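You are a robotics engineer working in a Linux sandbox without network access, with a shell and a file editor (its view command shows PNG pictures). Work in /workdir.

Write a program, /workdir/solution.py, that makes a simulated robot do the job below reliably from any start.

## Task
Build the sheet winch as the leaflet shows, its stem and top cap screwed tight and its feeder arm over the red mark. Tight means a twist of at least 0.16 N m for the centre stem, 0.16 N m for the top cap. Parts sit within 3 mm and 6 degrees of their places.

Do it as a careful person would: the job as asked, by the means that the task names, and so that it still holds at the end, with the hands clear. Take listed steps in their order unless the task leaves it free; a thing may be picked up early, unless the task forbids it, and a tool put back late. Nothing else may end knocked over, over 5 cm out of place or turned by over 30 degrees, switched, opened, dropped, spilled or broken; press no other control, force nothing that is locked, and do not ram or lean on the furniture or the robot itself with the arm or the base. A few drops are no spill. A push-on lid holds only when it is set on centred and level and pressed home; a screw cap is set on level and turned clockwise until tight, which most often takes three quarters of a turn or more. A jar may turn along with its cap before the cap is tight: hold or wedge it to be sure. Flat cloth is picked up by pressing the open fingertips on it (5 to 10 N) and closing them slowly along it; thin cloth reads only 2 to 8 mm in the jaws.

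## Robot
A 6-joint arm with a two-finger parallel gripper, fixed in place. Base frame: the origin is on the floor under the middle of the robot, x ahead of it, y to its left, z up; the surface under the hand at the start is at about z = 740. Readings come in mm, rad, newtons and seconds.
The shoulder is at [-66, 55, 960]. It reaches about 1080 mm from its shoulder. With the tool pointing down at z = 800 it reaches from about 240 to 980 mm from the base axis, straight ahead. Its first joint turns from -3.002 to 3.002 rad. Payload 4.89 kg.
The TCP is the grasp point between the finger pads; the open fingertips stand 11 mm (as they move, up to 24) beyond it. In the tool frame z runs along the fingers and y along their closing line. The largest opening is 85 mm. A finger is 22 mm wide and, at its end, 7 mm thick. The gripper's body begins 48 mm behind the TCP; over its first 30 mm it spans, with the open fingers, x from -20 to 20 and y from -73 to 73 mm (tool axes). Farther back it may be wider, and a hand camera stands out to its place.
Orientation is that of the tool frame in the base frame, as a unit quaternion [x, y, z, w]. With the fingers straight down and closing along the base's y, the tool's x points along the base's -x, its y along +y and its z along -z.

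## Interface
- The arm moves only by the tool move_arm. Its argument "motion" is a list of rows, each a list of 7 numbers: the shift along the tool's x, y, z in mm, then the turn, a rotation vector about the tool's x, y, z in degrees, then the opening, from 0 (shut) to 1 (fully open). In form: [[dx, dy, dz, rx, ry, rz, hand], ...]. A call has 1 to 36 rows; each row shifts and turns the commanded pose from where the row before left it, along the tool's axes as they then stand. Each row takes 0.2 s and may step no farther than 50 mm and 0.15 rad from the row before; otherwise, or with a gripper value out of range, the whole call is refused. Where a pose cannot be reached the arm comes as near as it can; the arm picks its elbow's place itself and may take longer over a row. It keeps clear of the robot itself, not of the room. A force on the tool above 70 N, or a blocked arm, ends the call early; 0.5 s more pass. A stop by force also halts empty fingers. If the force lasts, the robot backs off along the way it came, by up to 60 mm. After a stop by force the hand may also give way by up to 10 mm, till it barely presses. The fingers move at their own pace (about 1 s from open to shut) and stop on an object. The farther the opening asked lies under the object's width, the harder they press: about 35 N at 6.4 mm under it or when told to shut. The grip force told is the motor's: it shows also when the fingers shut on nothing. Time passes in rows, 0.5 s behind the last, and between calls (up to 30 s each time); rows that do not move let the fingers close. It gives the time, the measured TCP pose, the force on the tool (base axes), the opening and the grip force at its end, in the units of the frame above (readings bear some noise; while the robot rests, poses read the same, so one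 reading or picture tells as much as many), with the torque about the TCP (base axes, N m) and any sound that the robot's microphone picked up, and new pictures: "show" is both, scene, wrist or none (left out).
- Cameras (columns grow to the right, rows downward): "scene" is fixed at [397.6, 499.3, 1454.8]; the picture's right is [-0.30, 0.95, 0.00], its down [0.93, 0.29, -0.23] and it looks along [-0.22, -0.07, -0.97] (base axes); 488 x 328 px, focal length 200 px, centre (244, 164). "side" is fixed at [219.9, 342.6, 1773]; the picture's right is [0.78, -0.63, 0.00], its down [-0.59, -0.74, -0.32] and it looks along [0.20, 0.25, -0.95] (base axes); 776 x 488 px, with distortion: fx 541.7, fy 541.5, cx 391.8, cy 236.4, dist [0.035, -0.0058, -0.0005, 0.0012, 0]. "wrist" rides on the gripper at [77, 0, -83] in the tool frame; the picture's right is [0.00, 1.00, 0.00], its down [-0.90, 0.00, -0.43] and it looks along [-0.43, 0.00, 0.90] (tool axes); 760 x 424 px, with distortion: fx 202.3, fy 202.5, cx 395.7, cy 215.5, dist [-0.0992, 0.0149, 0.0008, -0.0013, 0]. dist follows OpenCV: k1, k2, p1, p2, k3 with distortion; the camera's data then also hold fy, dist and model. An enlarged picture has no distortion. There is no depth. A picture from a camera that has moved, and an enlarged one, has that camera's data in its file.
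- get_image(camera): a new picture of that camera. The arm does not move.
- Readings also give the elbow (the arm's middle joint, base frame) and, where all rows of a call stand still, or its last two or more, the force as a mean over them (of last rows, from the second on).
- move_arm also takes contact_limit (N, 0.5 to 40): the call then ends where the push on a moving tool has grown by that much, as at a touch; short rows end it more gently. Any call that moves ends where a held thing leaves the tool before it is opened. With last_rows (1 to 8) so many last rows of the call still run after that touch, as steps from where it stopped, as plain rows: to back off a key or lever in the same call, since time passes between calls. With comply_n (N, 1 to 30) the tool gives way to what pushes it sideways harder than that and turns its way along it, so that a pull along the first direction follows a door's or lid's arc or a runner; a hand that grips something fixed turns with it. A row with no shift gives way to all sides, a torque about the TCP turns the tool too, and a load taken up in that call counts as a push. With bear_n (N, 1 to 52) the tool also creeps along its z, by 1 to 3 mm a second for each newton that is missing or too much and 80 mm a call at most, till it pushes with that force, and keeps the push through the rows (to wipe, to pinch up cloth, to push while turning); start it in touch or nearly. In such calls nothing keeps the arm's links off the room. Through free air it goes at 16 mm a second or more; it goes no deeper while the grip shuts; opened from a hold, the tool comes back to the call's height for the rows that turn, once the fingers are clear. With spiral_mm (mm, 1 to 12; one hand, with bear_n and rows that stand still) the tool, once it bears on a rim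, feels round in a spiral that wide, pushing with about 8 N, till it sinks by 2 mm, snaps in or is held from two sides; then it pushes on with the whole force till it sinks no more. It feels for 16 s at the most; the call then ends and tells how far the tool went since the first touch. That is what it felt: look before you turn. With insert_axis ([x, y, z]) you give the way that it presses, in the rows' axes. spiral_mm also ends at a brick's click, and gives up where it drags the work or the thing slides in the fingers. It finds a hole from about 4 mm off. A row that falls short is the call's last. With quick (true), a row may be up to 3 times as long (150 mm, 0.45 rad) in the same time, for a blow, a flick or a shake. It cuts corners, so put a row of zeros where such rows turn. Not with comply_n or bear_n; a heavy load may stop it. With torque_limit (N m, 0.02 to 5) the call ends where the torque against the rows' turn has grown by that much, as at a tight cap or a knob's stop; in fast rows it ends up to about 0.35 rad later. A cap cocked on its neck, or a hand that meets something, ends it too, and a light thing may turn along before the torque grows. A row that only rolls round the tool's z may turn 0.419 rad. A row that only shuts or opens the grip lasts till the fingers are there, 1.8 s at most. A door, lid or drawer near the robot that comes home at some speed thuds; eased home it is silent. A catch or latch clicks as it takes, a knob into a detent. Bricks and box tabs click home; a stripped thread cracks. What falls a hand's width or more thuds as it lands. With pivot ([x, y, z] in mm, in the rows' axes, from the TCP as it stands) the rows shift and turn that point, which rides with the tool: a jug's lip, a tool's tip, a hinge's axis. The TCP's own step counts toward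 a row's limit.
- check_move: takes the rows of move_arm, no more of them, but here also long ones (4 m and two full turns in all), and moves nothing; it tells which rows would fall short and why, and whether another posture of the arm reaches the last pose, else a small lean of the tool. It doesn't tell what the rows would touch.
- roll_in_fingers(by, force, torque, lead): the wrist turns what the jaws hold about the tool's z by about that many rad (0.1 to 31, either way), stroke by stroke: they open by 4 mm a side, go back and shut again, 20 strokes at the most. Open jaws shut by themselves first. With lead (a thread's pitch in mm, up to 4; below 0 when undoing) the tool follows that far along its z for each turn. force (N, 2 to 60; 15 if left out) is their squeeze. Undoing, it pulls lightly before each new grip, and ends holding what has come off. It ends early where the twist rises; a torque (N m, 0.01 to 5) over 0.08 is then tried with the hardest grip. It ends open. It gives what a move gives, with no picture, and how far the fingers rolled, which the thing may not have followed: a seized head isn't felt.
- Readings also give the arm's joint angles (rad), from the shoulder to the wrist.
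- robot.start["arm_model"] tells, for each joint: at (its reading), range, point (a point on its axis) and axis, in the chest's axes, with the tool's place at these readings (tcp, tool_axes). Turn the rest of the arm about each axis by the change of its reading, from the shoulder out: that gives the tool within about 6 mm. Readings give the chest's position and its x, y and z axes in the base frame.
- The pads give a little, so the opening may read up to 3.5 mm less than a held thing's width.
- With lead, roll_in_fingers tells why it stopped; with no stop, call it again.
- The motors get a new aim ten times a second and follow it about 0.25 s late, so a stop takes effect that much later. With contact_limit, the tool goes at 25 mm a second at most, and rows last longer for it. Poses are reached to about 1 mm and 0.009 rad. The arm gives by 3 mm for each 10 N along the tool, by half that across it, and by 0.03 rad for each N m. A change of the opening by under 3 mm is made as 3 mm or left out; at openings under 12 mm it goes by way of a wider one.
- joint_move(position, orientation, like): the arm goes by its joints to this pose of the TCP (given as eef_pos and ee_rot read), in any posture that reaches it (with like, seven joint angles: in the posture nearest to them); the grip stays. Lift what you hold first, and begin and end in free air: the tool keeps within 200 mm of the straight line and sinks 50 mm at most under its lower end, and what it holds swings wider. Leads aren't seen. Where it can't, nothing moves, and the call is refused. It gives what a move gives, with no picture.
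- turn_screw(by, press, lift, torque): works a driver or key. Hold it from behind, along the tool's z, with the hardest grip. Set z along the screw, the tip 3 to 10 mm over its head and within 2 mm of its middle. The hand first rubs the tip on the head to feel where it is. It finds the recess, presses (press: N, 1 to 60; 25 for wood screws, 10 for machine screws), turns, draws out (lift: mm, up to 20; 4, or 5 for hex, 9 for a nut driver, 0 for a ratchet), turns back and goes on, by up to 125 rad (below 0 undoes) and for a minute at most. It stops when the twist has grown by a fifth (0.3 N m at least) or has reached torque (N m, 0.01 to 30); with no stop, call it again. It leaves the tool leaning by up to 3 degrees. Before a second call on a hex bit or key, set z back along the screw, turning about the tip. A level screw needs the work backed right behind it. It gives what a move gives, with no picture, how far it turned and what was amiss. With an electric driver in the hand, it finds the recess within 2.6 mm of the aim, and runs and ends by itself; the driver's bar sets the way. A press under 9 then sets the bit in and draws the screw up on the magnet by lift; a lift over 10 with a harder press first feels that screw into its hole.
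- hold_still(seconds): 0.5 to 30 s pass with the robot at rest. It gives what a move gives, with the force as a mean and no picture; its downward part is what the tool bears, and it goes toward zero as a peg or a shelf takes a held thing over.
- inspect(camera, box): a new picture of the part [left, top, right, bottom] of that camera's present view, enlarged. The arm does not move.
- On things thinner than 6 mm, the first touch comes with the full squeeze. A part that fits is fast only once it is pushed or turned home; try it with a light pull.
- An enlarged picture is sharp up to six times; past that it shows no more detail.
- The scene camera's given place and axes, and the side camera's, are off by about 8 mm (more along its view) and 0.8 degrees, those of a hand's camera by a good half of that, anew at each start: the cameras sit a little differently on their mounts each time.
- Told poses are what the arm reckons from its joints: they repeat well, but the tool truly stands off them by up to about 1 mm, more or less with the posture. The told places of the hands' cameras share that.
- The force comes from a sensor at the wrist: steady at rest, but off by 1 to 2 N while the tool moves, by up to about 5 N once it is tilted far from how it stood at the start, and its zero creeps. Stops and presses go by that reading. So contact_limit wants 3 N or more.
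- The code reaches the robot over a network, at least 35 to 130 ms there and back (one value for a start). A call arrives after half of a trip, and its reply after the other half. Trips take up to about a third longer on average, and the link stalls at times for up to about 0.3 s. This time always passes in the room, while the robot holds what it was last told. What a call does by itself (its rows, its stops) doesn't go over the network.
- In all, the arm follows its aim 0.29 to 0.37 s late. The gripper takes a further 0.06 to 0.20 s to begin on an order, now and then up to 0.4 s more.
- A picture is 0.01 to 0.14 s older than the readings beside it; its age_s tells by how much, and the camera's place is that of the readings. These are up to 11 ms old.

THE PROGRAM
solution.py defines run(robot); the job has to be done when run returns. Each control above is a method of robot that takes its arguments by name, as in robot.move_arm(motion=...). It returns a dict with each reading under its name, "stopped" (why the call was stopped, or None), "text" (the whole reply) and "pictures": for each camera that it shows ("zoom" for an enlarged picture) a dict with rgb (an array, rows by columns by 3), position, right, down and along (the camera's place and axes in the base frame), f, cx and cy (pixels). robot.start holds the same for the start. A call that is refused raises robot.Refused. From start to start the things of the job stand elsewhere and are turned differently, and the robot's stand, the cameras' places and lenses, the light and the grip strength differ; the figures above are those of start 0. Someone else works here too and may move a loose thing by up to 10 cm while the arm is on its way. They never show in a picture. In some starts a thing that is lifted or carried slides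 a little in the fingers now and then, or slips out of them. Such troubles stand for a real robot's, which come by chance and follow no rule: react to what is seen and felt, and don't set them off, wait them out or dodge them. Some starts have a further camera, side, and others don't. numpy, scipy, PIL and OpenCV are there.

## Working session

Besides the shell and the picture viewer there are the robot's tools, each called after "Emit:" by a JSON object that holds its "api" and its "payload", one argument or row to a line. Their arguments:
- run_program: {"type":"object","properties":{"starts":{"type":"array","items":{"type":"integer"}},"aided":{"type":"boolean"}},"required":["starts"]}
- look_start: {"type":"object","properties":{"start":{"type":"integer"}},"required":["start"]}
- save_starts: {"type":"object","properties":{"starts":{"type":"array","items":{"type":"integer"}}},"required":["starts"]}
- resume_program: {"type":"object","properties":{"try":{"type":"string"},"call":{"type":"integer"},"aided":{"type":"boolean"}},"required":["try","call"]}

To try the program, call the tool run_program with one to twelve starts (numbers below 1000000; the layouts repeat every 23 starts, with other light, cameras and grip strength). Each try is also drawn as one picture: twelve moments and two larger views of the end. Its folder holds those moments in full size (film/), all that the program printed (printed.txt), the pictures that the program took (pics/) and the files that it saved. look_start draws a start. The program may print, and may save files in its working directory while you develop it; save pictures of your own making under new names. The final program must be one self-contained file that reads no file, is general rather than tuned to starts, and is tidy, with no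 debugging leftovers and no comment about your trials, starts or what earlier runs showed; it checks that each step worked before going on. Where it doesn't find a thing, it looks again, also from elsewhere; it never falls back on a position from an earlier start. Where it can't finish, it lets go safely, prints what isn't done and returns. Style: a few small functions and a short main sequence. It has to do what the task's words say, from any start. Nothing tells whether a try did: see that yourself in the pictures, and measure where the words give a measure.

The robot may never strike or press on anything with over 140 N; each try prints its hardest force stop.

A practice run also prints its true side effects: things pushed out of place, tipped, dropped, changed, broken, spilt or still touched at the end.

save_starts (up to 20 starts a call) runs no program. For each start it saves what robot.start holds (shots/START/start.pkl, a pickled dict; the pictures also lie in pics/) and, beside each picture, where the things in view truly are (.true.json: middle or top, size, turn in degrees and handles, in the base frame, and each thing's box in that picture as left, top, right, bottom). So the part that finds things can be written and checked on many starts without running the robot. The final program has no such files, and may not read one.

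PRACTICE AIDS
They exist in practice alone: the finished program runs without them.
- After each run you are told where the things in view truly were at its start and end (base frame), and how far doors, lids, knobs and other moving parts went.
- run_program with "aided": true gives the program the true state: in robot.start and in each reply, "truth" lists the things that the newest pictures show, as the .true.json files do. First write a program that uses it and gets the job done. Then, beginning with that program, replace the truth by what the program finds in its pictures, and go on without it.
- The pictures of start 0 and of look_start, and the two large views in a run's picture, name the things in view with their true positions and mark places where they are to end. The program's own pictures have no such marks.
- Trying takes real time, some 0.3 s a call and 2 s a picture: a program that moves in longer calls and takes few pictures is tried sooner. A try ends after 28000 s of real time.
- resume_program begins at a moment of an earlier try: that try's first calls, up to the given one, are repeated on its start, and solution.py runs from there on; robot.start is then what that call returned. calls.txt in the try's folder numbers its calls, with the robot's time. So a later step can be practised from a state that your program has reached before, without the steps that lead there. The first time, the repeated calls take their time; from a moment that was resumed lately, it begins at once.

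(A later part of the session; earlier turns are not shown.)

```bash
cd /workdir && cat src/h_work.py
```

```text
# ---------------------------------------------------------------- handling the parts

SQUEEZE = 12.0
# How the threaded parts are rolled on: the squeeze in N, and the twist in N m to stop at in each go.
ROLLING = {STEM: (20, (0.28, 0.28, 0.24, 0.21, 0.19)), CAP: (10, (0.07,) * 4)}
CAP_TWIST = 0.2
THREAD = 7.5
ROUNDS = 24
PATIENCE = 1500.0


class Load:
    """A held part: its kind, and the tool's pose in its frame."""

    def __init__(self, kind, grasp):
        self.kind, self.grasp = kind, grasp


def close_on(arm, kind, tool):
    """Lowers the open fingers gently to the tool pose and shuts them. Tells whether they hold the part."""
    opening = arm.opening
    arm.settle(raised(tool, 40), 20 * UP)
    for deeper in (0, 1.5):
        if arm.feel((tool[2, 3] - deeper - arm.tool[2, 3]) * UP, step=5):
            if arm.tool[2, 3] > tool[2, 3] + 4:
                return False
            arm.go(raised(arm.aim, 2))
        arm.grip(kind.width - SQUEEZE)
        if abs(arm.width - kind.width) < 3.5:
            return True
        arm.grip(opening)
    return False


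def pick(arm, bench, part, tool, opening):
    """Takes a part with the planned grasp and lifts it."""
    kind, frame, arm.opening = part.kind, part.frame, opening
    travel(arm, bench, raised(tool, 40))
    view = arm.look(kind.spots(frame).mean(0), (kind.radius if frame[2, 2] > 0.7 else kind.reach) + 25)
    view.cover(bench.solids(but=part))
    score, seen = bench.score(kind, frame, [view])
    if score < 0.1 or np.linalg.norm(kind.middle(seen) - kind.middle(frame)) > 6:
        raise Trouble(f"the {kind.name} is not where it was")
    shift = pose(((seen - frame) @ np.linalg.inv(frame) @ tool)[:3, 3] * [1, 1, 0])
    if not close_on(arm, kind, shift @ tool):
        part.bumps = np.concatenate([part.bumps, balls(arm.tool, opening)[0][:18]])
        raise Trouble(f"the fingers did not get hold of the {kind.name}")
    arm.load, part.frame = Load(kind, kind.grasp(shift @ frame, arm.tool)), None
    swings = kind is DRUM and frame[2, 2] < 0.7
    arm.go(raised(arm.aim, 110 if swings else 35), step=12)
    if swings:
        regard(arm, 1.8)


def regard(arm, swing=0.8):
    """Measures in a picture how the held part sits in the fingers; a tall one may have swung by so much."""
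    kind = arm.load.kind
    if not arm.holds():
        raise Trouble(f"the {kind.name} slipped out of the fingers")
    frame, pinch = arm.tool @ np.linalg.inv(arm.load.grasp), arm.tool @ pose((tip_depth(kind.width) - 4) * UP)
    view = arm.look(kind.middle(frame), max(kind.radius, kind.height / 2) + 15)
    sizes = np.r_[0.08, np.arange(0.2, swing if kind.height > 100 else 0.3, 0.12)]
    pitches = np.r_[0, np.outer(sizes, (-1, 1)).ravel()]
    starts = [pose(-slide * UP) @ pinch @ pose(turn=[0, pitch, 0]) @ np.linalg.inv(pinch) @ frame
              for slide in (0, 4, 8) for pitch in pitches]
    doubt = [2, 0.3, 2, 0.005, 0.05, 0.1 * kind.keyed]
    fits = [refine(kind, start, [view], doubt, axes=arm.tool[:3, :3]) for start in starts]
    frame, share = max(fits, key=lambda fit: fit[1] + 0.02 * (fit is fits[0]))
    if share > 0.2:
        arm.load.grasp = np.linalg.inv(frame) @ arm.tool


def release(arm, part, frame):
    """Lets go of the held part, which is then expected at this pose."""
    if not arm.holds():
        raise Trouble(f"the {part.kind.name} slipped out of the fingers")
    arm.grip(part.kind.width + 8)
    arm.load, part.frame = None, frame


def lay_down(arm, bench, part):
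    """Puts the held part down on a free place, as nearly upright as the hand can."""
    regard(arm)
    kind, grasp, cloud = part.kind, arm.load.grasp, bench.cloud()
    for tilt, choosy in [(tilt, True) for tilt in kind.lays()] + [(abs(slant(grasp)), False)]:
        place = plan_laying(bench, cloud, part, grasp, tilt, choosy)
        if place is not None:
            travel(arm, bench, raised(place @ grasp, 25))
            arm.feel(-40 * UP, force=4)
            return release(arm, part, place)
    raise Trouble(f"there is no free place to put the {kind.name} down")


def drag(arm, bench, part):
    """Bears lightly on a part that the fingers can't get round, and draws it into the open."""
    shift, tool = plan_drag(bench, part)
    arm.opening, part.bumps = 0, part.bumps[:0]
    travel(arm, bench, raised(tool, 25))
    if arm.feel(-40 * UP):
        arm.go(raised(arm.aim, -1.5))
        arm.feel(shift, force=15)
        part.frame = pose(shift) @ part.frame


def set_on(arm, bench, part):
    """Lowers the held part onto its seat, as far as the hand can follow it, and lets go."""
    kind, entry, cloud = part.kind, part.entry, bench.cloud()
    plan = plan_seating(cloud, part, arm.load.grasp, roll(arm.aim))
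    for aside in [np.zeros(3)] * 2 + list(1.3 * heading(np.radians([0, 120, 240, 60, 180, 300]))):
        if plan:
            travel(arm, bench, raised(plan[0] @ arm.load.grasp, entry + 15))
            regard(arm)
            plan = plan_seating(cloud, part, arm.load.grasp, roll(arm.aim))
        if not plan:
            raise Trouble(f"the {kind.name} has to be taken another way")
        tool, lift = pose(aside) @ plan[0] @ arm.load.grasp, plan[1]
        if np.linalg.norm(step_between(arm.aim, tool)[1]) > 0.15:
            travel(arm, bench, raised(tool, entry + 15))
        arm.settle(raised(tool, entry), np.linalg.inv(arm.load.grasp)[:3, 3])
        arm.feel((lift - entry - 2 * (lift == 0)) * UP, force=6, step=3)
        if not arm.holds() or arm.tool[2, 3] < tool[2, 3] + lift + (THREAD if kind in ROLLING else 2.5):
            return release(arm, part, part.seat)
        arm.go(raised(tool, entry + 15), step=15)
    raise Trouble(f"the {kind.name} would not go on")


def ease_tight(arm):
    """Turns the cap tight in small steps: twisted harder than the stem, it would take that and the feeder arm along."""
    arm.go(tool_pose(arm.aim[:3, 3], -UP, 0))
    opening, zero = arm.opening, arm.twist()
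    arm.grip(0)
    for _ in range(30):
        arm.follow([arm.aim @ pose(turn=0.03 * UP)])
        twist = arm.twist() - zero
        if twist > CAP_TWIST:
            break
    arm.grip(opening)
    return twist > CAP_TWIST


def screw(arm, bench, part):
    """Takes a threaded part from above and turns it tight, the stem as tight as the fingers can."""
    kind, (squeeze, twists) = part.kind, ROLLING[part.kind]
    tool = tool_pose(part.seat[:3, 3] + ((100 if kind is STEM else 9) + tip_depth(kind.width)) * UP, -UP, 0)
    arm.opening = kind.width + 14
    travel(arm, bench, raised(tool, 45))
    arm.settle(raised(tool, 40), 20 * UP)
    if arm.feel(-40 * UP, step=5):
        raise Trouble(f"the fingers met the {kind.name}")
    for twist in twists:
        stopped = arm.read(arm.robot.roll_in_fingers(by=20, force=squeeze, torque=twist, lead=1.5)) or ""
        arm.aim, arm.opening = arm.tool, min(arm.width, 85)
        if "torque asked" in stopped and (kind is STEM or ease_tight(arm)):
            part.tight, part.frame = True, part.seat
            return
    raise Trouble(f"the {kind.name} did not turn tight")


def free_hand(arm, bench, part):
    if arm.load and arm.holds():
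        lay_down(arm, bench, part)
    arm.load = None


def advance(arm, bench, part):
    """Looks where a part is, and does what is due next."""
    free_hand(arm, bench, part)
    locate(arm, bench, part)
    threaded = part.kind in ROLLING
    if part.is_seated(3) and (part.tight or not threaded):
        part.fitted, part.frame = True, part.seat
    elif threaded and (part.tight or part.is_seated(THREAD + 1)):
        screw(arm, bench, part)
    else:
        if part.kind in (SHAFT, SHANK):  # Lifted by its head, a lying shaft would swing in the fingers.
            part.kind = SHAFT if part.frame[2, 2] > 0.8 else SHANK
        plan = plan_grasp(bench, part)
        if plan is None:
            return drag(arm, bench, part)
        pick(arm, bench, part, *plan)
        set_on(arm, bench, part)


def fit(arm, bench, part):
    """Works on a part till it is seen to be fitted."""
    deadline = arm.time + PATIENCE
    for _ in range(ROUNDS):
        try:
            advance(arm, bench, part)
        except (Trouble, arm.robot.Refused) as trouble:
            print(f"Trying again: {trouble}.")
        if part.fitted:
            return
        if arm.time > deadline:
            break
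    free_hand(arm, bench, part)
    raise Trouble(f"the {part.kind.name} could not be fitted")


def aim_feeder(arm, bench):
    """Checks that the feeder arm is still over the red mark, and turns it back by its ring if it is not."""
    part = next(part for part in bench.parts if part.kind is FEEDER)
    for _ in range(4):
        swing = swing_of(arm, bench, part)
        if abs(swing) < ASKEW:
            return
        grip = part.seat @ pose((1 + tip_depth(FEEDER.width)) * UP, swing * UP)
        tool = min((facing(grip[:3, 3], sign * grip[:3, 0]) for sign in (1, -1)), key=lambda each: abs(roll(each)))
        arm.opening = FEEDER.width + 14
        travel(arm, bench, raised(tool, 45))
        if close_on(arm, FEEDER, tool):
            arm.follow(path(arm.aim, arm.aim @ pose(turn=swing * UP)))
        arm.grip(FEEDER.width + 14)
    raise Trouble("the feeder arm is not over the red mark")


def run(robot):
    arm, due = Arm(robot), [f"fit the {kind.name}" for kind, *_ in STEPS] + ["aim the feeder arm"]
    try:
        bench = explore(arm)
        for part in bench.parts:
            fit(arm, bench, part)
            due.pop(0)
        aim_feeder(arm, bench)
        print("The winch is built.")
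    except (Trouble, robot.Refused) as trouble:
        print(f"Stopped: {trouble}. Not done: {', '.join(due)}.")
    arm.follow(path(arm.aim, at_height(arm.aim, SURVEY_HEIGHT)))
```

```bash
cd /workdir && cat src/c_view.py src/d_parts.py
```

```text
# ---------------------------------------------------------------- pictures

def edge_field(rgb):
    """Per pixel: the edge direction as a doubled angle (two numbers), and the squared contrast."""
    smooth = cv2.GaussianBlur(rgb, (0, 0), 1.0)
    gx, gy = (cv2.Sobel(smooth, cv2.CV_32F, *order, scale=1 / 8) for order in ((1, 0), (0, 1)))
    xx, xy, yy = (cv2.transform(a * b, np.ones((1, 3))) for a, b in ((gx, gx), (gx, gy), (gy, gy)))
    return np.dstack([xx - yy, 2 * xy, xx + yy])


def doubled(vectors):
    x, y = np.moveaxis(unit(vectors), -1, 0)
    return np.stack([x * x - y * y, 2 * x * y], -1)


def sample(image, pixels):
    return cv2.remap(image, pixels.astype(np.float32), None, cv2.INTER_LINEAR, borderMode=cv2.BORDER_REPLICATE)


class View:
    """A wrist picture, with the camera's told pose and a correction (mount) to it."""

    def __init__(self, picture, mount, tool, target=None):
        axes = np.array([picture["right"], picture["down"], picture["along"]]).T
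        self.told = pose(picture["position"], Rotation.from_matrix(axes).as_rotvec())
        self.eye, self.mount, self.tool, self.target = self.told[:3, 3], mount, tool, target
        self.focal, self.centre = picture["f"], np.array([picture["cx"], picture["cy"]])
        self.bend = picture.get("dist")
        self.rgb = np.asarray(picture["rgb"], np.float32)
        self.smooth, self.edges = cv2.GaussianBlur(self.rgb, (0, 0), 1.0), edge_field(self.rgb)
        self.grain = max(np.sqrt(np.median(self.edges[..., 2])), 0.3)
        self.depth = np.full(self.rgb.shape[:2], FAR, np.float32)

    def project(self, points):
        camera = self.told @ pose(self.mount[:3], self.mount[3:])
        local = (points - camera[:3, 3]) @ camera[:3, :3]
        flat = np.clip(local[..., :2] / np.maximum(local[..., 2:], 1), -4, 4)
        if self.bend is not None:
            squared = (flat ** 2).sum(-1, keepdims=True)
            flat = flat * (1 + self.bend[0] * squared + self.bend[1] * squared ** 2)
        return self.centre + self.focal * flat

    def shows(self, points):
        column, row = np.moveaxis(self.project(points), -1, 0)
        return (2 < column) & (column < self.rgb.shape[1] - 3) & (2 < row) & (row < self.rgb.shape[0] - 3)

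    def colours(self, points):
        return sample(self.smooth, self.project(points))

    def onto(self, level, points):
        """Where the lines of sight through the points meet a level plane."""
        return self.eye + (points - self.eye) * (level - self.eye[2]) / (points - self.eye)[..., 2:]

    def cover(self, cloud):
        """Notes how far away known things are in each pixel."""
        cloud = cloud[self.shows(cloud)]
        self.depth[:] = FAR
        columns, rows = self.project(cloud).round().astype(int).T
        np.minimum.at(self.depth, (rows, columns), np.linalg.norm(cloud - self.eye, axis=1))
        size = int(3 * self.focal / np.linalg.norm(self.target - self.eye))
        self.depth = cv2.erode(self.depth, cv2.getStructuringElement(cv2.MORPH_ELLIPSE, (2 * size + 1,) * 2))

    def hides(self, points):
        return sample(self.depth, self.project(points)[None].round())[0] < np.linalg.norm(points - self.eye, axis=1) - 5


class Shape:
    """A turned part: its section as (radius, height) corners, further edges as polylines, and boxes on it.

    Steel mirrors the table wherever it doesn't face up, and shows hardly any edges there.
    """

    def __init__(self, section, lines=(), boxes=(), steel=False):
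        self.section, self.boxes, self.steel = np.array(section, float), np.array(boxes, float), steel
        self.radius, self.height = self.section.max(0)
        self.floor = self.section[:, 1].min()
        self.sides = list(zip(self.section, np.roll(self.section, -1, 0)))
        self.slopes = [unit(b - a)[::-1] * [1, -1] for a, b in self.sides]
        lines = list(lines) + [edge for low, high in self.boxes for edge in box_edges(low, high)]
        rims = [(circle(*corner), (self.slopes[k - 1], self.slopes[k]))
                for k, corner in enumerate(self.section) if corner[0]]
        rims += [(points, ((0, 1), (0, -1))) for points in lines]
        self.pieces = np.concatenate([pieces_of(points) for points, _ in rims])
        self.faces = np.concatenate([np.stack([normals(points[1:], slope) for slope in pair], 1)
                                     for points, pair in rims])
        hoops = [circle(*rim) for a, b in self.sides if a[0] or b[0] for rim in line(a, b, 5)]
        self.cloud = np.concatenate(hoops + lines)
        self.solid = np.zeros((700, 400), np.uint8)
        cv2.fillPoly(self.solid, [np.int32(np.round(4 * (self.section - [0, self.floor - 1])))], 1)
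        self.solid = cv2.erode(self.solid, np.ones((3, 3)))

    def contains(self, points):
        rows = np.clip(4 * (points[..., 2] - self.floor + 1), 0, 699).round().astype(int)
        columns = np.clip(4 * np.hypot(points[..., 0], points[..., 1]), 0, 399).round().astype(int)
        inside = self.solid[rows, columns] > 0
        for low, high in self.boxes:
            inside |= ((low + 0.25 < points) & (points < high - 0.25)).all(-1)
        return inside

    def in_sight(self, points, eye):
        """Which of its points the part itself does not hide from an eye, all in the part's frame."""
        return ~self.contains(points[:, None] + unit(eye - points)[:, None] * RAY[:, None]).any(1)

    def edges(self, frame, eye):
        """The short edge pieces that an eye sees, in the part's frame, and how much each one counts."""
        eye = carry(np.linalg.inv(frame), eye[None])[0]
        bright = unit(unit(eye) + frame[2, :3])
        pieces, weights = [self.pieces], [np.where(self.steel & ((self.faces @ bright).max(1) < 0.8), 0.2, 1)]
        for (r0, z0), (r1, z1) in self.sides:
            if r0 == r1 and z1 - z0 > 3 and np.hypot(*eye[:2]) > 2 * r0:
                outline = np.arctan2(eye[1], eye[0]), np.arccos(r0 / np.hypot(*eye[:2])), 0.2 if self.steel else 1
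                gleam = np.arctan2(bright[1], bright[0]), GLEAM, 1
                for middle, spread, weight in (outline, gleam)[:1 + (self.steel and abs(bright[2]) < 0.5)]:
                    for foot in r0 * heading(np.array([middle - spread, middle + spread])):
                        pieces.append(pieces_of(line(foot + z0 * UP, foot + z1 * UP)))
                        weights.append(np.full(len(pieces[-1]), weight))
        pieces = np.concatenate(pieces)
        weights = np.concatenate(weights) * np.linalg.norm(np.cross(pieces[:, 1] - pieces[:, 0], unit(eye)), axis=1)
        seen = self.in_sight(pieces.mean(1), eye)
        return pieces[seen], weights[seen] / weights[seen].sum()


def edge_offsets(view, ends, window):
    """For edge pieces in pixels: their normals, and how far along these the picture has an edge."""
    across = unit(ends[:, 1] - ends[:, 0])[:, ::-1] * [1, -1]
    marks = np.linspace(-2, 2, 41) * window
    field = sample(view.edges, ends.mean(1)[:, None] + marks[:, None] * across[:, None])
    contrast = np.sqrt(np.maximum((field[..., :2] * doubled(across)[:, None]).sum(-1), 0))
    inner = contrast[:, 1:-1]
    peaks = (inner >= contrast[:, :-2]) & (inner > contrast[:, 2:]) & (inner > 3 * view.grain)
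    merit = peaks * np.sqrt(inner) * np.exp(-0.5 * (marks[1:-1] / window) ** 2)
    return across, np.where(merit.max(1) > 0, marks[1:-1][merit.argmax(1)], FAR)


def refine(shape, frame, views, doubt, windows=(2.0, 1.0, 1.0, 0.5, 0.5), axes=np.eye(3)):
    """Fits a shape's edges to pictures. Gives its pose and the share of its edges that were found.

    doubt says how far the pose may be off, along and about the axes; where it is 0, it stays.
    """
    basis = np.diag(doubt)[np.array(doubt) > 0]
    middle = carry(frame, np.array([shape.height / 2 * UP]))[0]

    def moved(state):
        change = state @ basis
        return pose(middle + axes @ change[:3], axes @ change[3:]) @ pose(-middle) @ frame

    state = np.zeros(len(basis))
    for window in windows:
        slopes, gaps, edges = [np.eye(len(basis))], [-state], []
        frames = [moved(state + nudge) for nudge in 0.01 * np.eye(len(basis) + 1, len(basis), -1)]
        for view in views:
            pieces, shares = shape.edges(frames[0], view.eye)
            starts = carry(frames[0], pieces[:, 0])
            ends = view.project(carry(np.array(frames)[:, None], pieces))
            scale = view.focal / np.linalg.norm(view.eye - middle)
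            width = max(window * scale, 1.2)
            across, offsets = edge_offsets(view, ends[0], width)
            hidden = view.hides(starts)
            offsets[hidden | ~view.shows(starts)] = FAR
            weights = (offsets < FAR) * np.sqrt(shares * len(shares) / (1 + (2 * offsets / width) ** 2)) / width
            slopes.append((((ends[1:] - ends[0]).mean(2) * across).sum(-1) * weights).T / 0.01)
            gaps.append(offsets * weights)
            edges.append((across, shares * ~hidden / max(shares @ ~hidden, 0.4), abs(offsets) < max(0.3 * scale, 1.0)))
        state = state + np.linalg.lstsq(np.concatenate(slopes), np.concatenate(gaps), rcond=None)[0]
    across, due, found = (np.concatenate(column) for column in zip(*edges))
    return moved(state), found_share(across, due / len(views), found)


def found_share(across, due, found):
    """The share of the edges that were found, less if they all run the same way."""
    spreads = [np.linalg.det((across.T * weights) @ across) + 1e-9 for weights in (due * found, due)]
    return min(due @ found, np.sqrt(spreads[0] / spreads[1]) * due.sum())


class Plan:
    """A picture redrawn on a level square, in which patterns of edges and coloured spots are looked for."""

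    def __init__(self, view, middle, half, cell, has_colour):
        self.points, self.cell = grid(middle, half, cell), cell
        rgb, shown = view.colours(self.points), view.shows(self.points)
        field = edge_field(rgb)
        self.field = field[..., :2] / (field[..., 2:] + (3 * view.grain) ** 2) * shown[..., None]
        self.coloured = (has_colour(rgb) & shown).astype(np.float32)

    def correlate(self, image, points, weights):
        cells = np.round(points[:, :2] / self.cell).astype(int)
        size = abs(cells).max()
        kernel = np.zeros((2 * size + 1, 2 * size + 1), np.float32)
        np.add.at(kernel, tuple(cells.T[::-1] + size), weights)
        return cv2.filter2D(image, -1, kernel, borderType=cv2.BORDER_CONSTANT)

    def fit(self, pieces, shares, spots):
        """How well a pattern fits when it is shifted to each of the points."""
        across = -doubled((pieces[:, 1] - pieces[:, 0])[:, :2]) * shares[:, None] / max(shares.sum(), 1e-9)
        edges = sum(self.correlate(self.field[..., k], pieces.mean(1), across[:, k]) for k in (0, 1))
        return edges * self.correlate(self.coloured, spots, 1 / len(spots)) ** 2


def peaks(image, least, most):
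    """The places of an image's highest peaks."""
    places = np.argwhere((image == cv2.dilate(image, np.ones((11, 11)))) & (image > least))
    return sorted(map(tuple, places), key=lambda place: -image[place])[:most]


def match(view, patterns, has_colour, half, cell):
    """Where level patterns of (edge pieces, their shares, coloured spots) fit a picture: shifts and pattern numbers."""
    plan = Plan(view, view.onto(patterns[0][2][:, 2].mean(), view.target), half, cell, has_colour)
    if plan.coloured.sum() * cell ** 2 < 30:
        return []
    left, top, width, height = cv2.boundingRect(cv2.dilate(np.uint8(plan.coloured), np.ones((15, 15))))
    crop = np.s_[top:top + height, left:left + width]
    plan.points, plan.field, plan.coloured = plan.points[crop], plan.field[crop], plan.coloured[crop]
    fits = np.array([plan.fit(*pattern) for pattern in patterns])
    return [(plan.points[peak] * [1, 1, 0], fits[:, peak[0], peak[1]].argmax()) for peak in peaks(fits.max(0), 0.2, 6)]


# ---------------------------------------------------------------- the parts

# Against the white base plate: ranges (least, most) of log(red / green), log(blue / green) and log(green).
COLOURS = {
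    "steel": [(-0.11, -0.1, -1.0), (0.07, 0.14, 1.0)],
    "grey": [(-0.11, -0.11, -3.0), (0.1, 0.14, 1.0)],
    "black": [(-0.11, -0.18, -3.0), (0.15, 0.15, -0.8)],
    "white": [(-0.11, -0.1, -0.3), (0.07, 0.14, 1.0)],
    "brass": [(0.0, -1.4, -1.6), (0.55, -0.45, 1.0), (-0.1, -1.4, 0.03), (0.55, -0.25, 1.0)],
    "wood": [(0.12, -0.52, -1.8), (0.45, -0.2, 0.3)],
    "red": [(0.5, -0.45, -1.6), (1.4, 0.25, 1.0)],
    "table": [(-0.33, 0.1, -1.5), (-0.11, 0.33, 0.3)],
    "blue": [(-0.75, 0.35, -1.5), (-0.28, 0.85, 0.5)],
}


def is_colour(name, white, rgb):
    glare = np.clip((rgb.min(-1, keepdims=True) - 200) / 50, 0, 1)
    shade = np.log((rgb + 1) / (white + glare * (white[1] - white)))
    shade, limits = cv2.transform(shade, np.array([[1.0, -1, 0], [0, -1, 1], [0, 1, 0]])), COLOURS[name]
    return np.any([cv2.inRange(shade, least, most) for least, most in zip(limits[::2], limits[1::2])], axis=0)


class Kind(Shape):
    """A kind of part. The fingertips take it at height grip, where it is width wide.

    Its top shows the first of its colours at the radius face, the rest of it the last one.
    It rests on a level surface at one of its tilts, in degrees; as a rule at the first, and lift above the table.
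    """

    def __init__(self, name, section, colours, face, width, grip, tilts, lift=0, reversible=False, **details):
        super().__init__(section, **details)
        self.name, self.colours, self.width, self.grip, self.tilts = name, colours.split(), width, grip, tilts
        self.hue = "grey" if len(self.colours) > 1 else colours
        self.reversible, self.keyed = reversible, len(self.boxes) > 0
        self.flip = pose(self.height * UP, [np.pi, 0, 0])
        self.waist = (grip if self.height > 100 else 0, self.height)
        self.reach = np.linalg.norm(self.cloud - self.height / 2 * UP, axis=1).max()
        self.lift, self.rest = lift, raised(self.tilted(tilts[0]), TABLE + lift)
        self.face = np.concatenate([circle(face, self.height)] + [
            line([low[0], 0, high[2]], [high[0] - 3, 0, high[2]], 0.4) for low, high in self.boxes[:1]])
        bands = [(self.face, (0, 1))]
        bands += [(circle(*rim), slope) for (a, b), slope in zip(self.sides, self.slopes) if np.hypot(*(a - b)) > 3
                  for rim in pieces_of(line(a, b, 6)).mean(1) if rim[0] > 0 and rim[1] < self.height]
        self.skin = np.concatenate([points for points, _ in bands])
        self.normals = np.concatenate([normals(*band) for band in bands])
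        points = np.random.default_rng(0).uniform(self.cloud.min(0), self.cloud.max(0), (1500, 3))
        self.core = points[self.contains(points)]

    def lays(self):
        """The tilts to put the part down at, the best first. A flat part tips over from the steep ones."""
        if self.height > 4 * self.radius:
            return [max(self.tilts)]
        return [0, 35, 60, 70, 180] if self.height < self.radius / 2 else list(self.tilts)

    def tilted(self, tilt, spin=0):
        """The part standing on the origin, spun about its axis and tilted by so many degrees."""
        turn = pose(turn=[0, np.radians(tilt), 0]) @ pose(-self.height / 2 * UP, np.radians(spin) * UP)
        return raised(turn, -carry(turn, self.cloud)[:, 2].min())

    def attitudes(self, resting):
        """The ways that the part may rest, or else lean on something, standing on the origin."""
        count = int(np.clip(1.2 * self.reach, 24, 60))
        tilts = self.tilts if resting else range(0, 91 if self.reversible else 181, 15)
        return [pose(turn=angle * UP) @ self.tilted(tilt, spin) for tilt in tilts
                for spin in ((90, 270) if tilt == 90 else (0,) if resting else (0, 180))[:1 + self.keyed]
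                for angle in np.arange(count if tilt % 180 or self.keyed else 1) * 2 * np.pi / count]

    def likenesses(self):
        """Changes of pose that are hard to see: a lean about either end, a turn-over, a slide or a spin."""
        ends = [pose(height * UP) for height in ((0, self.height) if self.height > 25 else (self.height / 2,))]
        changes = [end @ pose(turn=0.1 * heading(angle)) @ np.linalg.inv(end)
                   for end in ends for angle in np.radians(range(0, 360, 60))]
        slides = (0, -6, 6, -12, 12) if self.height > 100 else (0,)
        return changes + [raised(spin, slide) @ turn for slide in slides for spin in spins(20 if self.keyed else 360)
                          for turn in (np.eye(4), self.flip)]

    def rests(self, frame):
        """Whether the part is tilted as when it rests on a level surface."""
        upright = abs(frame[2, 2]) if self.reversible else frame[2, 2]
        return abs(np.degrees(np.arccos(np.clip(upright, -1, 1))) - np.abs(self.tilts)).min() < 2.5

    def middle(self, frame):
        return frame[:3, 3] + self.height / 2 * frame[:3, 2]

    def foot(self, frame):
        """The point under the part's middle at the height of its lowest point."""
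        return np.r_[self.middle(frame)[:2], carry(frame, self.cloud)[:, 2].min()]

    def grasp(self, frame, tool):
        """The tool's pose in the part's frame; a reversible part is held by its top."""
        grasp = np.linalg.inv(frame) @ tool
        return np.where(self.reversible & (grasp[..., 2:3, 2:3] > 0), self.flip @ grasp, grasp)

    def lit(self, frame, eye):
        """Which points of the skin an eye sees facing up, so that they show the part's colour."""
        eye = carry(np.linalg.inv(frame), eye[None])[0]
        facing_up = self.normals @ unit(unit(eye) + frame[2, :3])
        chosen = np.flatnonzero(facing_up > 0.65)
        chosen = chosen[self.in_sight(self.skin[chosen], eye)]
        return chosen[facing_up[chosen] > facing_up[chosen].max(initial=0) - 0.13]

    def spots(self, frame):
        """Points that show the part's colour from above, when it rests as usual."""
        return carry(frame, self.face if frame[2, 2] > 0.7 else line(2 * UP, (self.height - 2) * UP))

    def pattern(self, frame):
        """The edges near the part's coloured spots as they look from above, their shares, and those spots."""
        (pieces, shares), spots = self.edges(frame, FAR * UP), self.spots(frame)
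        near = abs(carry(frame, pieces[:, 0])[:, 2] - spots[:, 2].mean()) < (3.5 if frame[2, 2] > 0.99 else 15)
        return carry(frame, pieces[near]), shares[near], spots


def ring(hole, mouth, outside, height):
    chamfer = mouth - hole
    return [(mouth, 0), (outside, 0), (outside, height), (mouth, height), (hole, height - chamfer), (hole, chamfer)]


DISC = Shape([(0, -15), (54.9, -15), (54.9, 0), (7.8, 0), (7.8, 12.7), (0, 12.7)],
             [circle(6.73, 0, (side, 0)) for side in (-29.54, 29.54)])
PLATE = grid(-15 * UP, 80, 4).reshape(-1, 3)
SHEET = np.array([(x, y, 0) for x in range(-210, 211, 7) for y in range(0, 290, 7)])
PIN = Kind("gear pin", [(0, 0), (4.85, 0), (6.05, 1.1), (6.05, 27.9), (4.85, 29), (0, 29)],
           "steel grey", 3, 12, 14, (0, 90), reversible=True, steel=True)
GEAR = Kind("gear", ring(6.55, 7.3, 12.25, 14), "brass", 9.8, 28.5, 2.5, (0, 90), reversible=True)
STEM = Kind("centre stem", [(9.2, 0), (13.2, 0), (13.2, 20), (23.9, 20), (23.9, 25.8), (13.2, 25.8), (13.2, 118.8),
                            (11.5, 118.8), (11.5, 126), (9.2, 126)], "brass", 10.4, 26.4, 52, (96.2, 0))
# The same part twice: taken by its head, and by its shank.
SHAFT, SHANK = (Kind("main shaft", [(0, 0), (8.5, 0), (8.5, 115.3), (11.4, 115.3), (11.4, 126.3), (10.65, 127),
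                                    (0, 127)], "black grey", 5, width, grip, (0, 88.6), lift=4, steel=True)
                for width, grip in ((22.8, 116), (17, 68)))
WASHER = Kind("drum washer", ring(14.15, 15, 23.5, 4), "white grey", 19, 47, 0, (0,), lift=14, reversible=True)
BEARING = Kind("bearing", [(14.85, 0), (18.85, 0), (18.85, 20), (14.85, 20)], "black grey", 16.8, 37.7, 5, (0, 90),
               reversible=True, lines=[circle(18.85, 3.5), circle(18.85, 16.5)])
SPACER = Kind("red spacer", ring(14.1, 14.9, 18.2, 12), "red", 16.5, 36.4, 2, (0, 90), reversible=True)
DRUM = Kind("drum", [(49, 0), (52.1, 0), (52.1, 19), (28.1, 47), (28.1, 87), (20.1, 87), (20.1, 109.2), (19.05, 110),
                     (14.5, 110), (14.5, 30), (49, 16)], "steel grey", 16.8, 40, 90, (0, 109.5), steel=True)
LOWER_JAW = Kind("lower jaw", [(21.5, 0), (35.05, 0), (35.05, 6.1), (21.7, 9), (20.65, 8), (20.65, 0.8)],
                 "black", 28, 70, 1, (0, 180))
STRIPPER = Kind("stripper ring", ring(20.6, 21.4, 25.8, 6), "brass", 23.5, 51.6, 1, (0,), reversible=True)
UPPER_JAW = Kind("upper jaw", [(21.6, 0), (31, 0), (35.1, 3), (35.1, 9), (34.15, 10), (21.6, 10), (20.7, 9), (20.7, 1)],
                 "blue", 28, 70, 2, (0, 180))
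FEEDER = Kind("feeder arm", ring(14.1, 14.95, 23.65, 7.5), "steel grey", 19, 47.3, 0, (-19, 180, 90), steel=True,
              boxes=[[(22.7, -6.65, 0), (43, 6.65, 7.5)], [(40, -7, -21.5), (44.3, 7, 0)]])
CAP = Kind("top cap", ring(12.65, 13.45, 22.1, 19), "steel black", 17.5, 44, 4, (0, 90, 180),
           lines=[circle(14.95, 19), circle(20.15, 19)])

# The leaflet's steps: each part's seat, along the line of the pin holes and above the base's disc.
STEPS = [(PIN, 29.54, -10), (PIN, -29.54, -10), (GEAR, 29.54, 0), (GEAR, -29.54, 0), (STEM, 0, 0), (SHAFT, 0, 13),
         (WASHER, 0, 26), (BEARING, 0, 30), (SPACER, 0, 50), (BEARING, 0, 62), (DRUM, 0, 1), (LOWER_JAW, 0, 88),
         (STRIPPER, 0, 97), (UPPER_JAW, 0, 103), (FEEDER, 0, 113), (CAP, 0, 120.5)]
```

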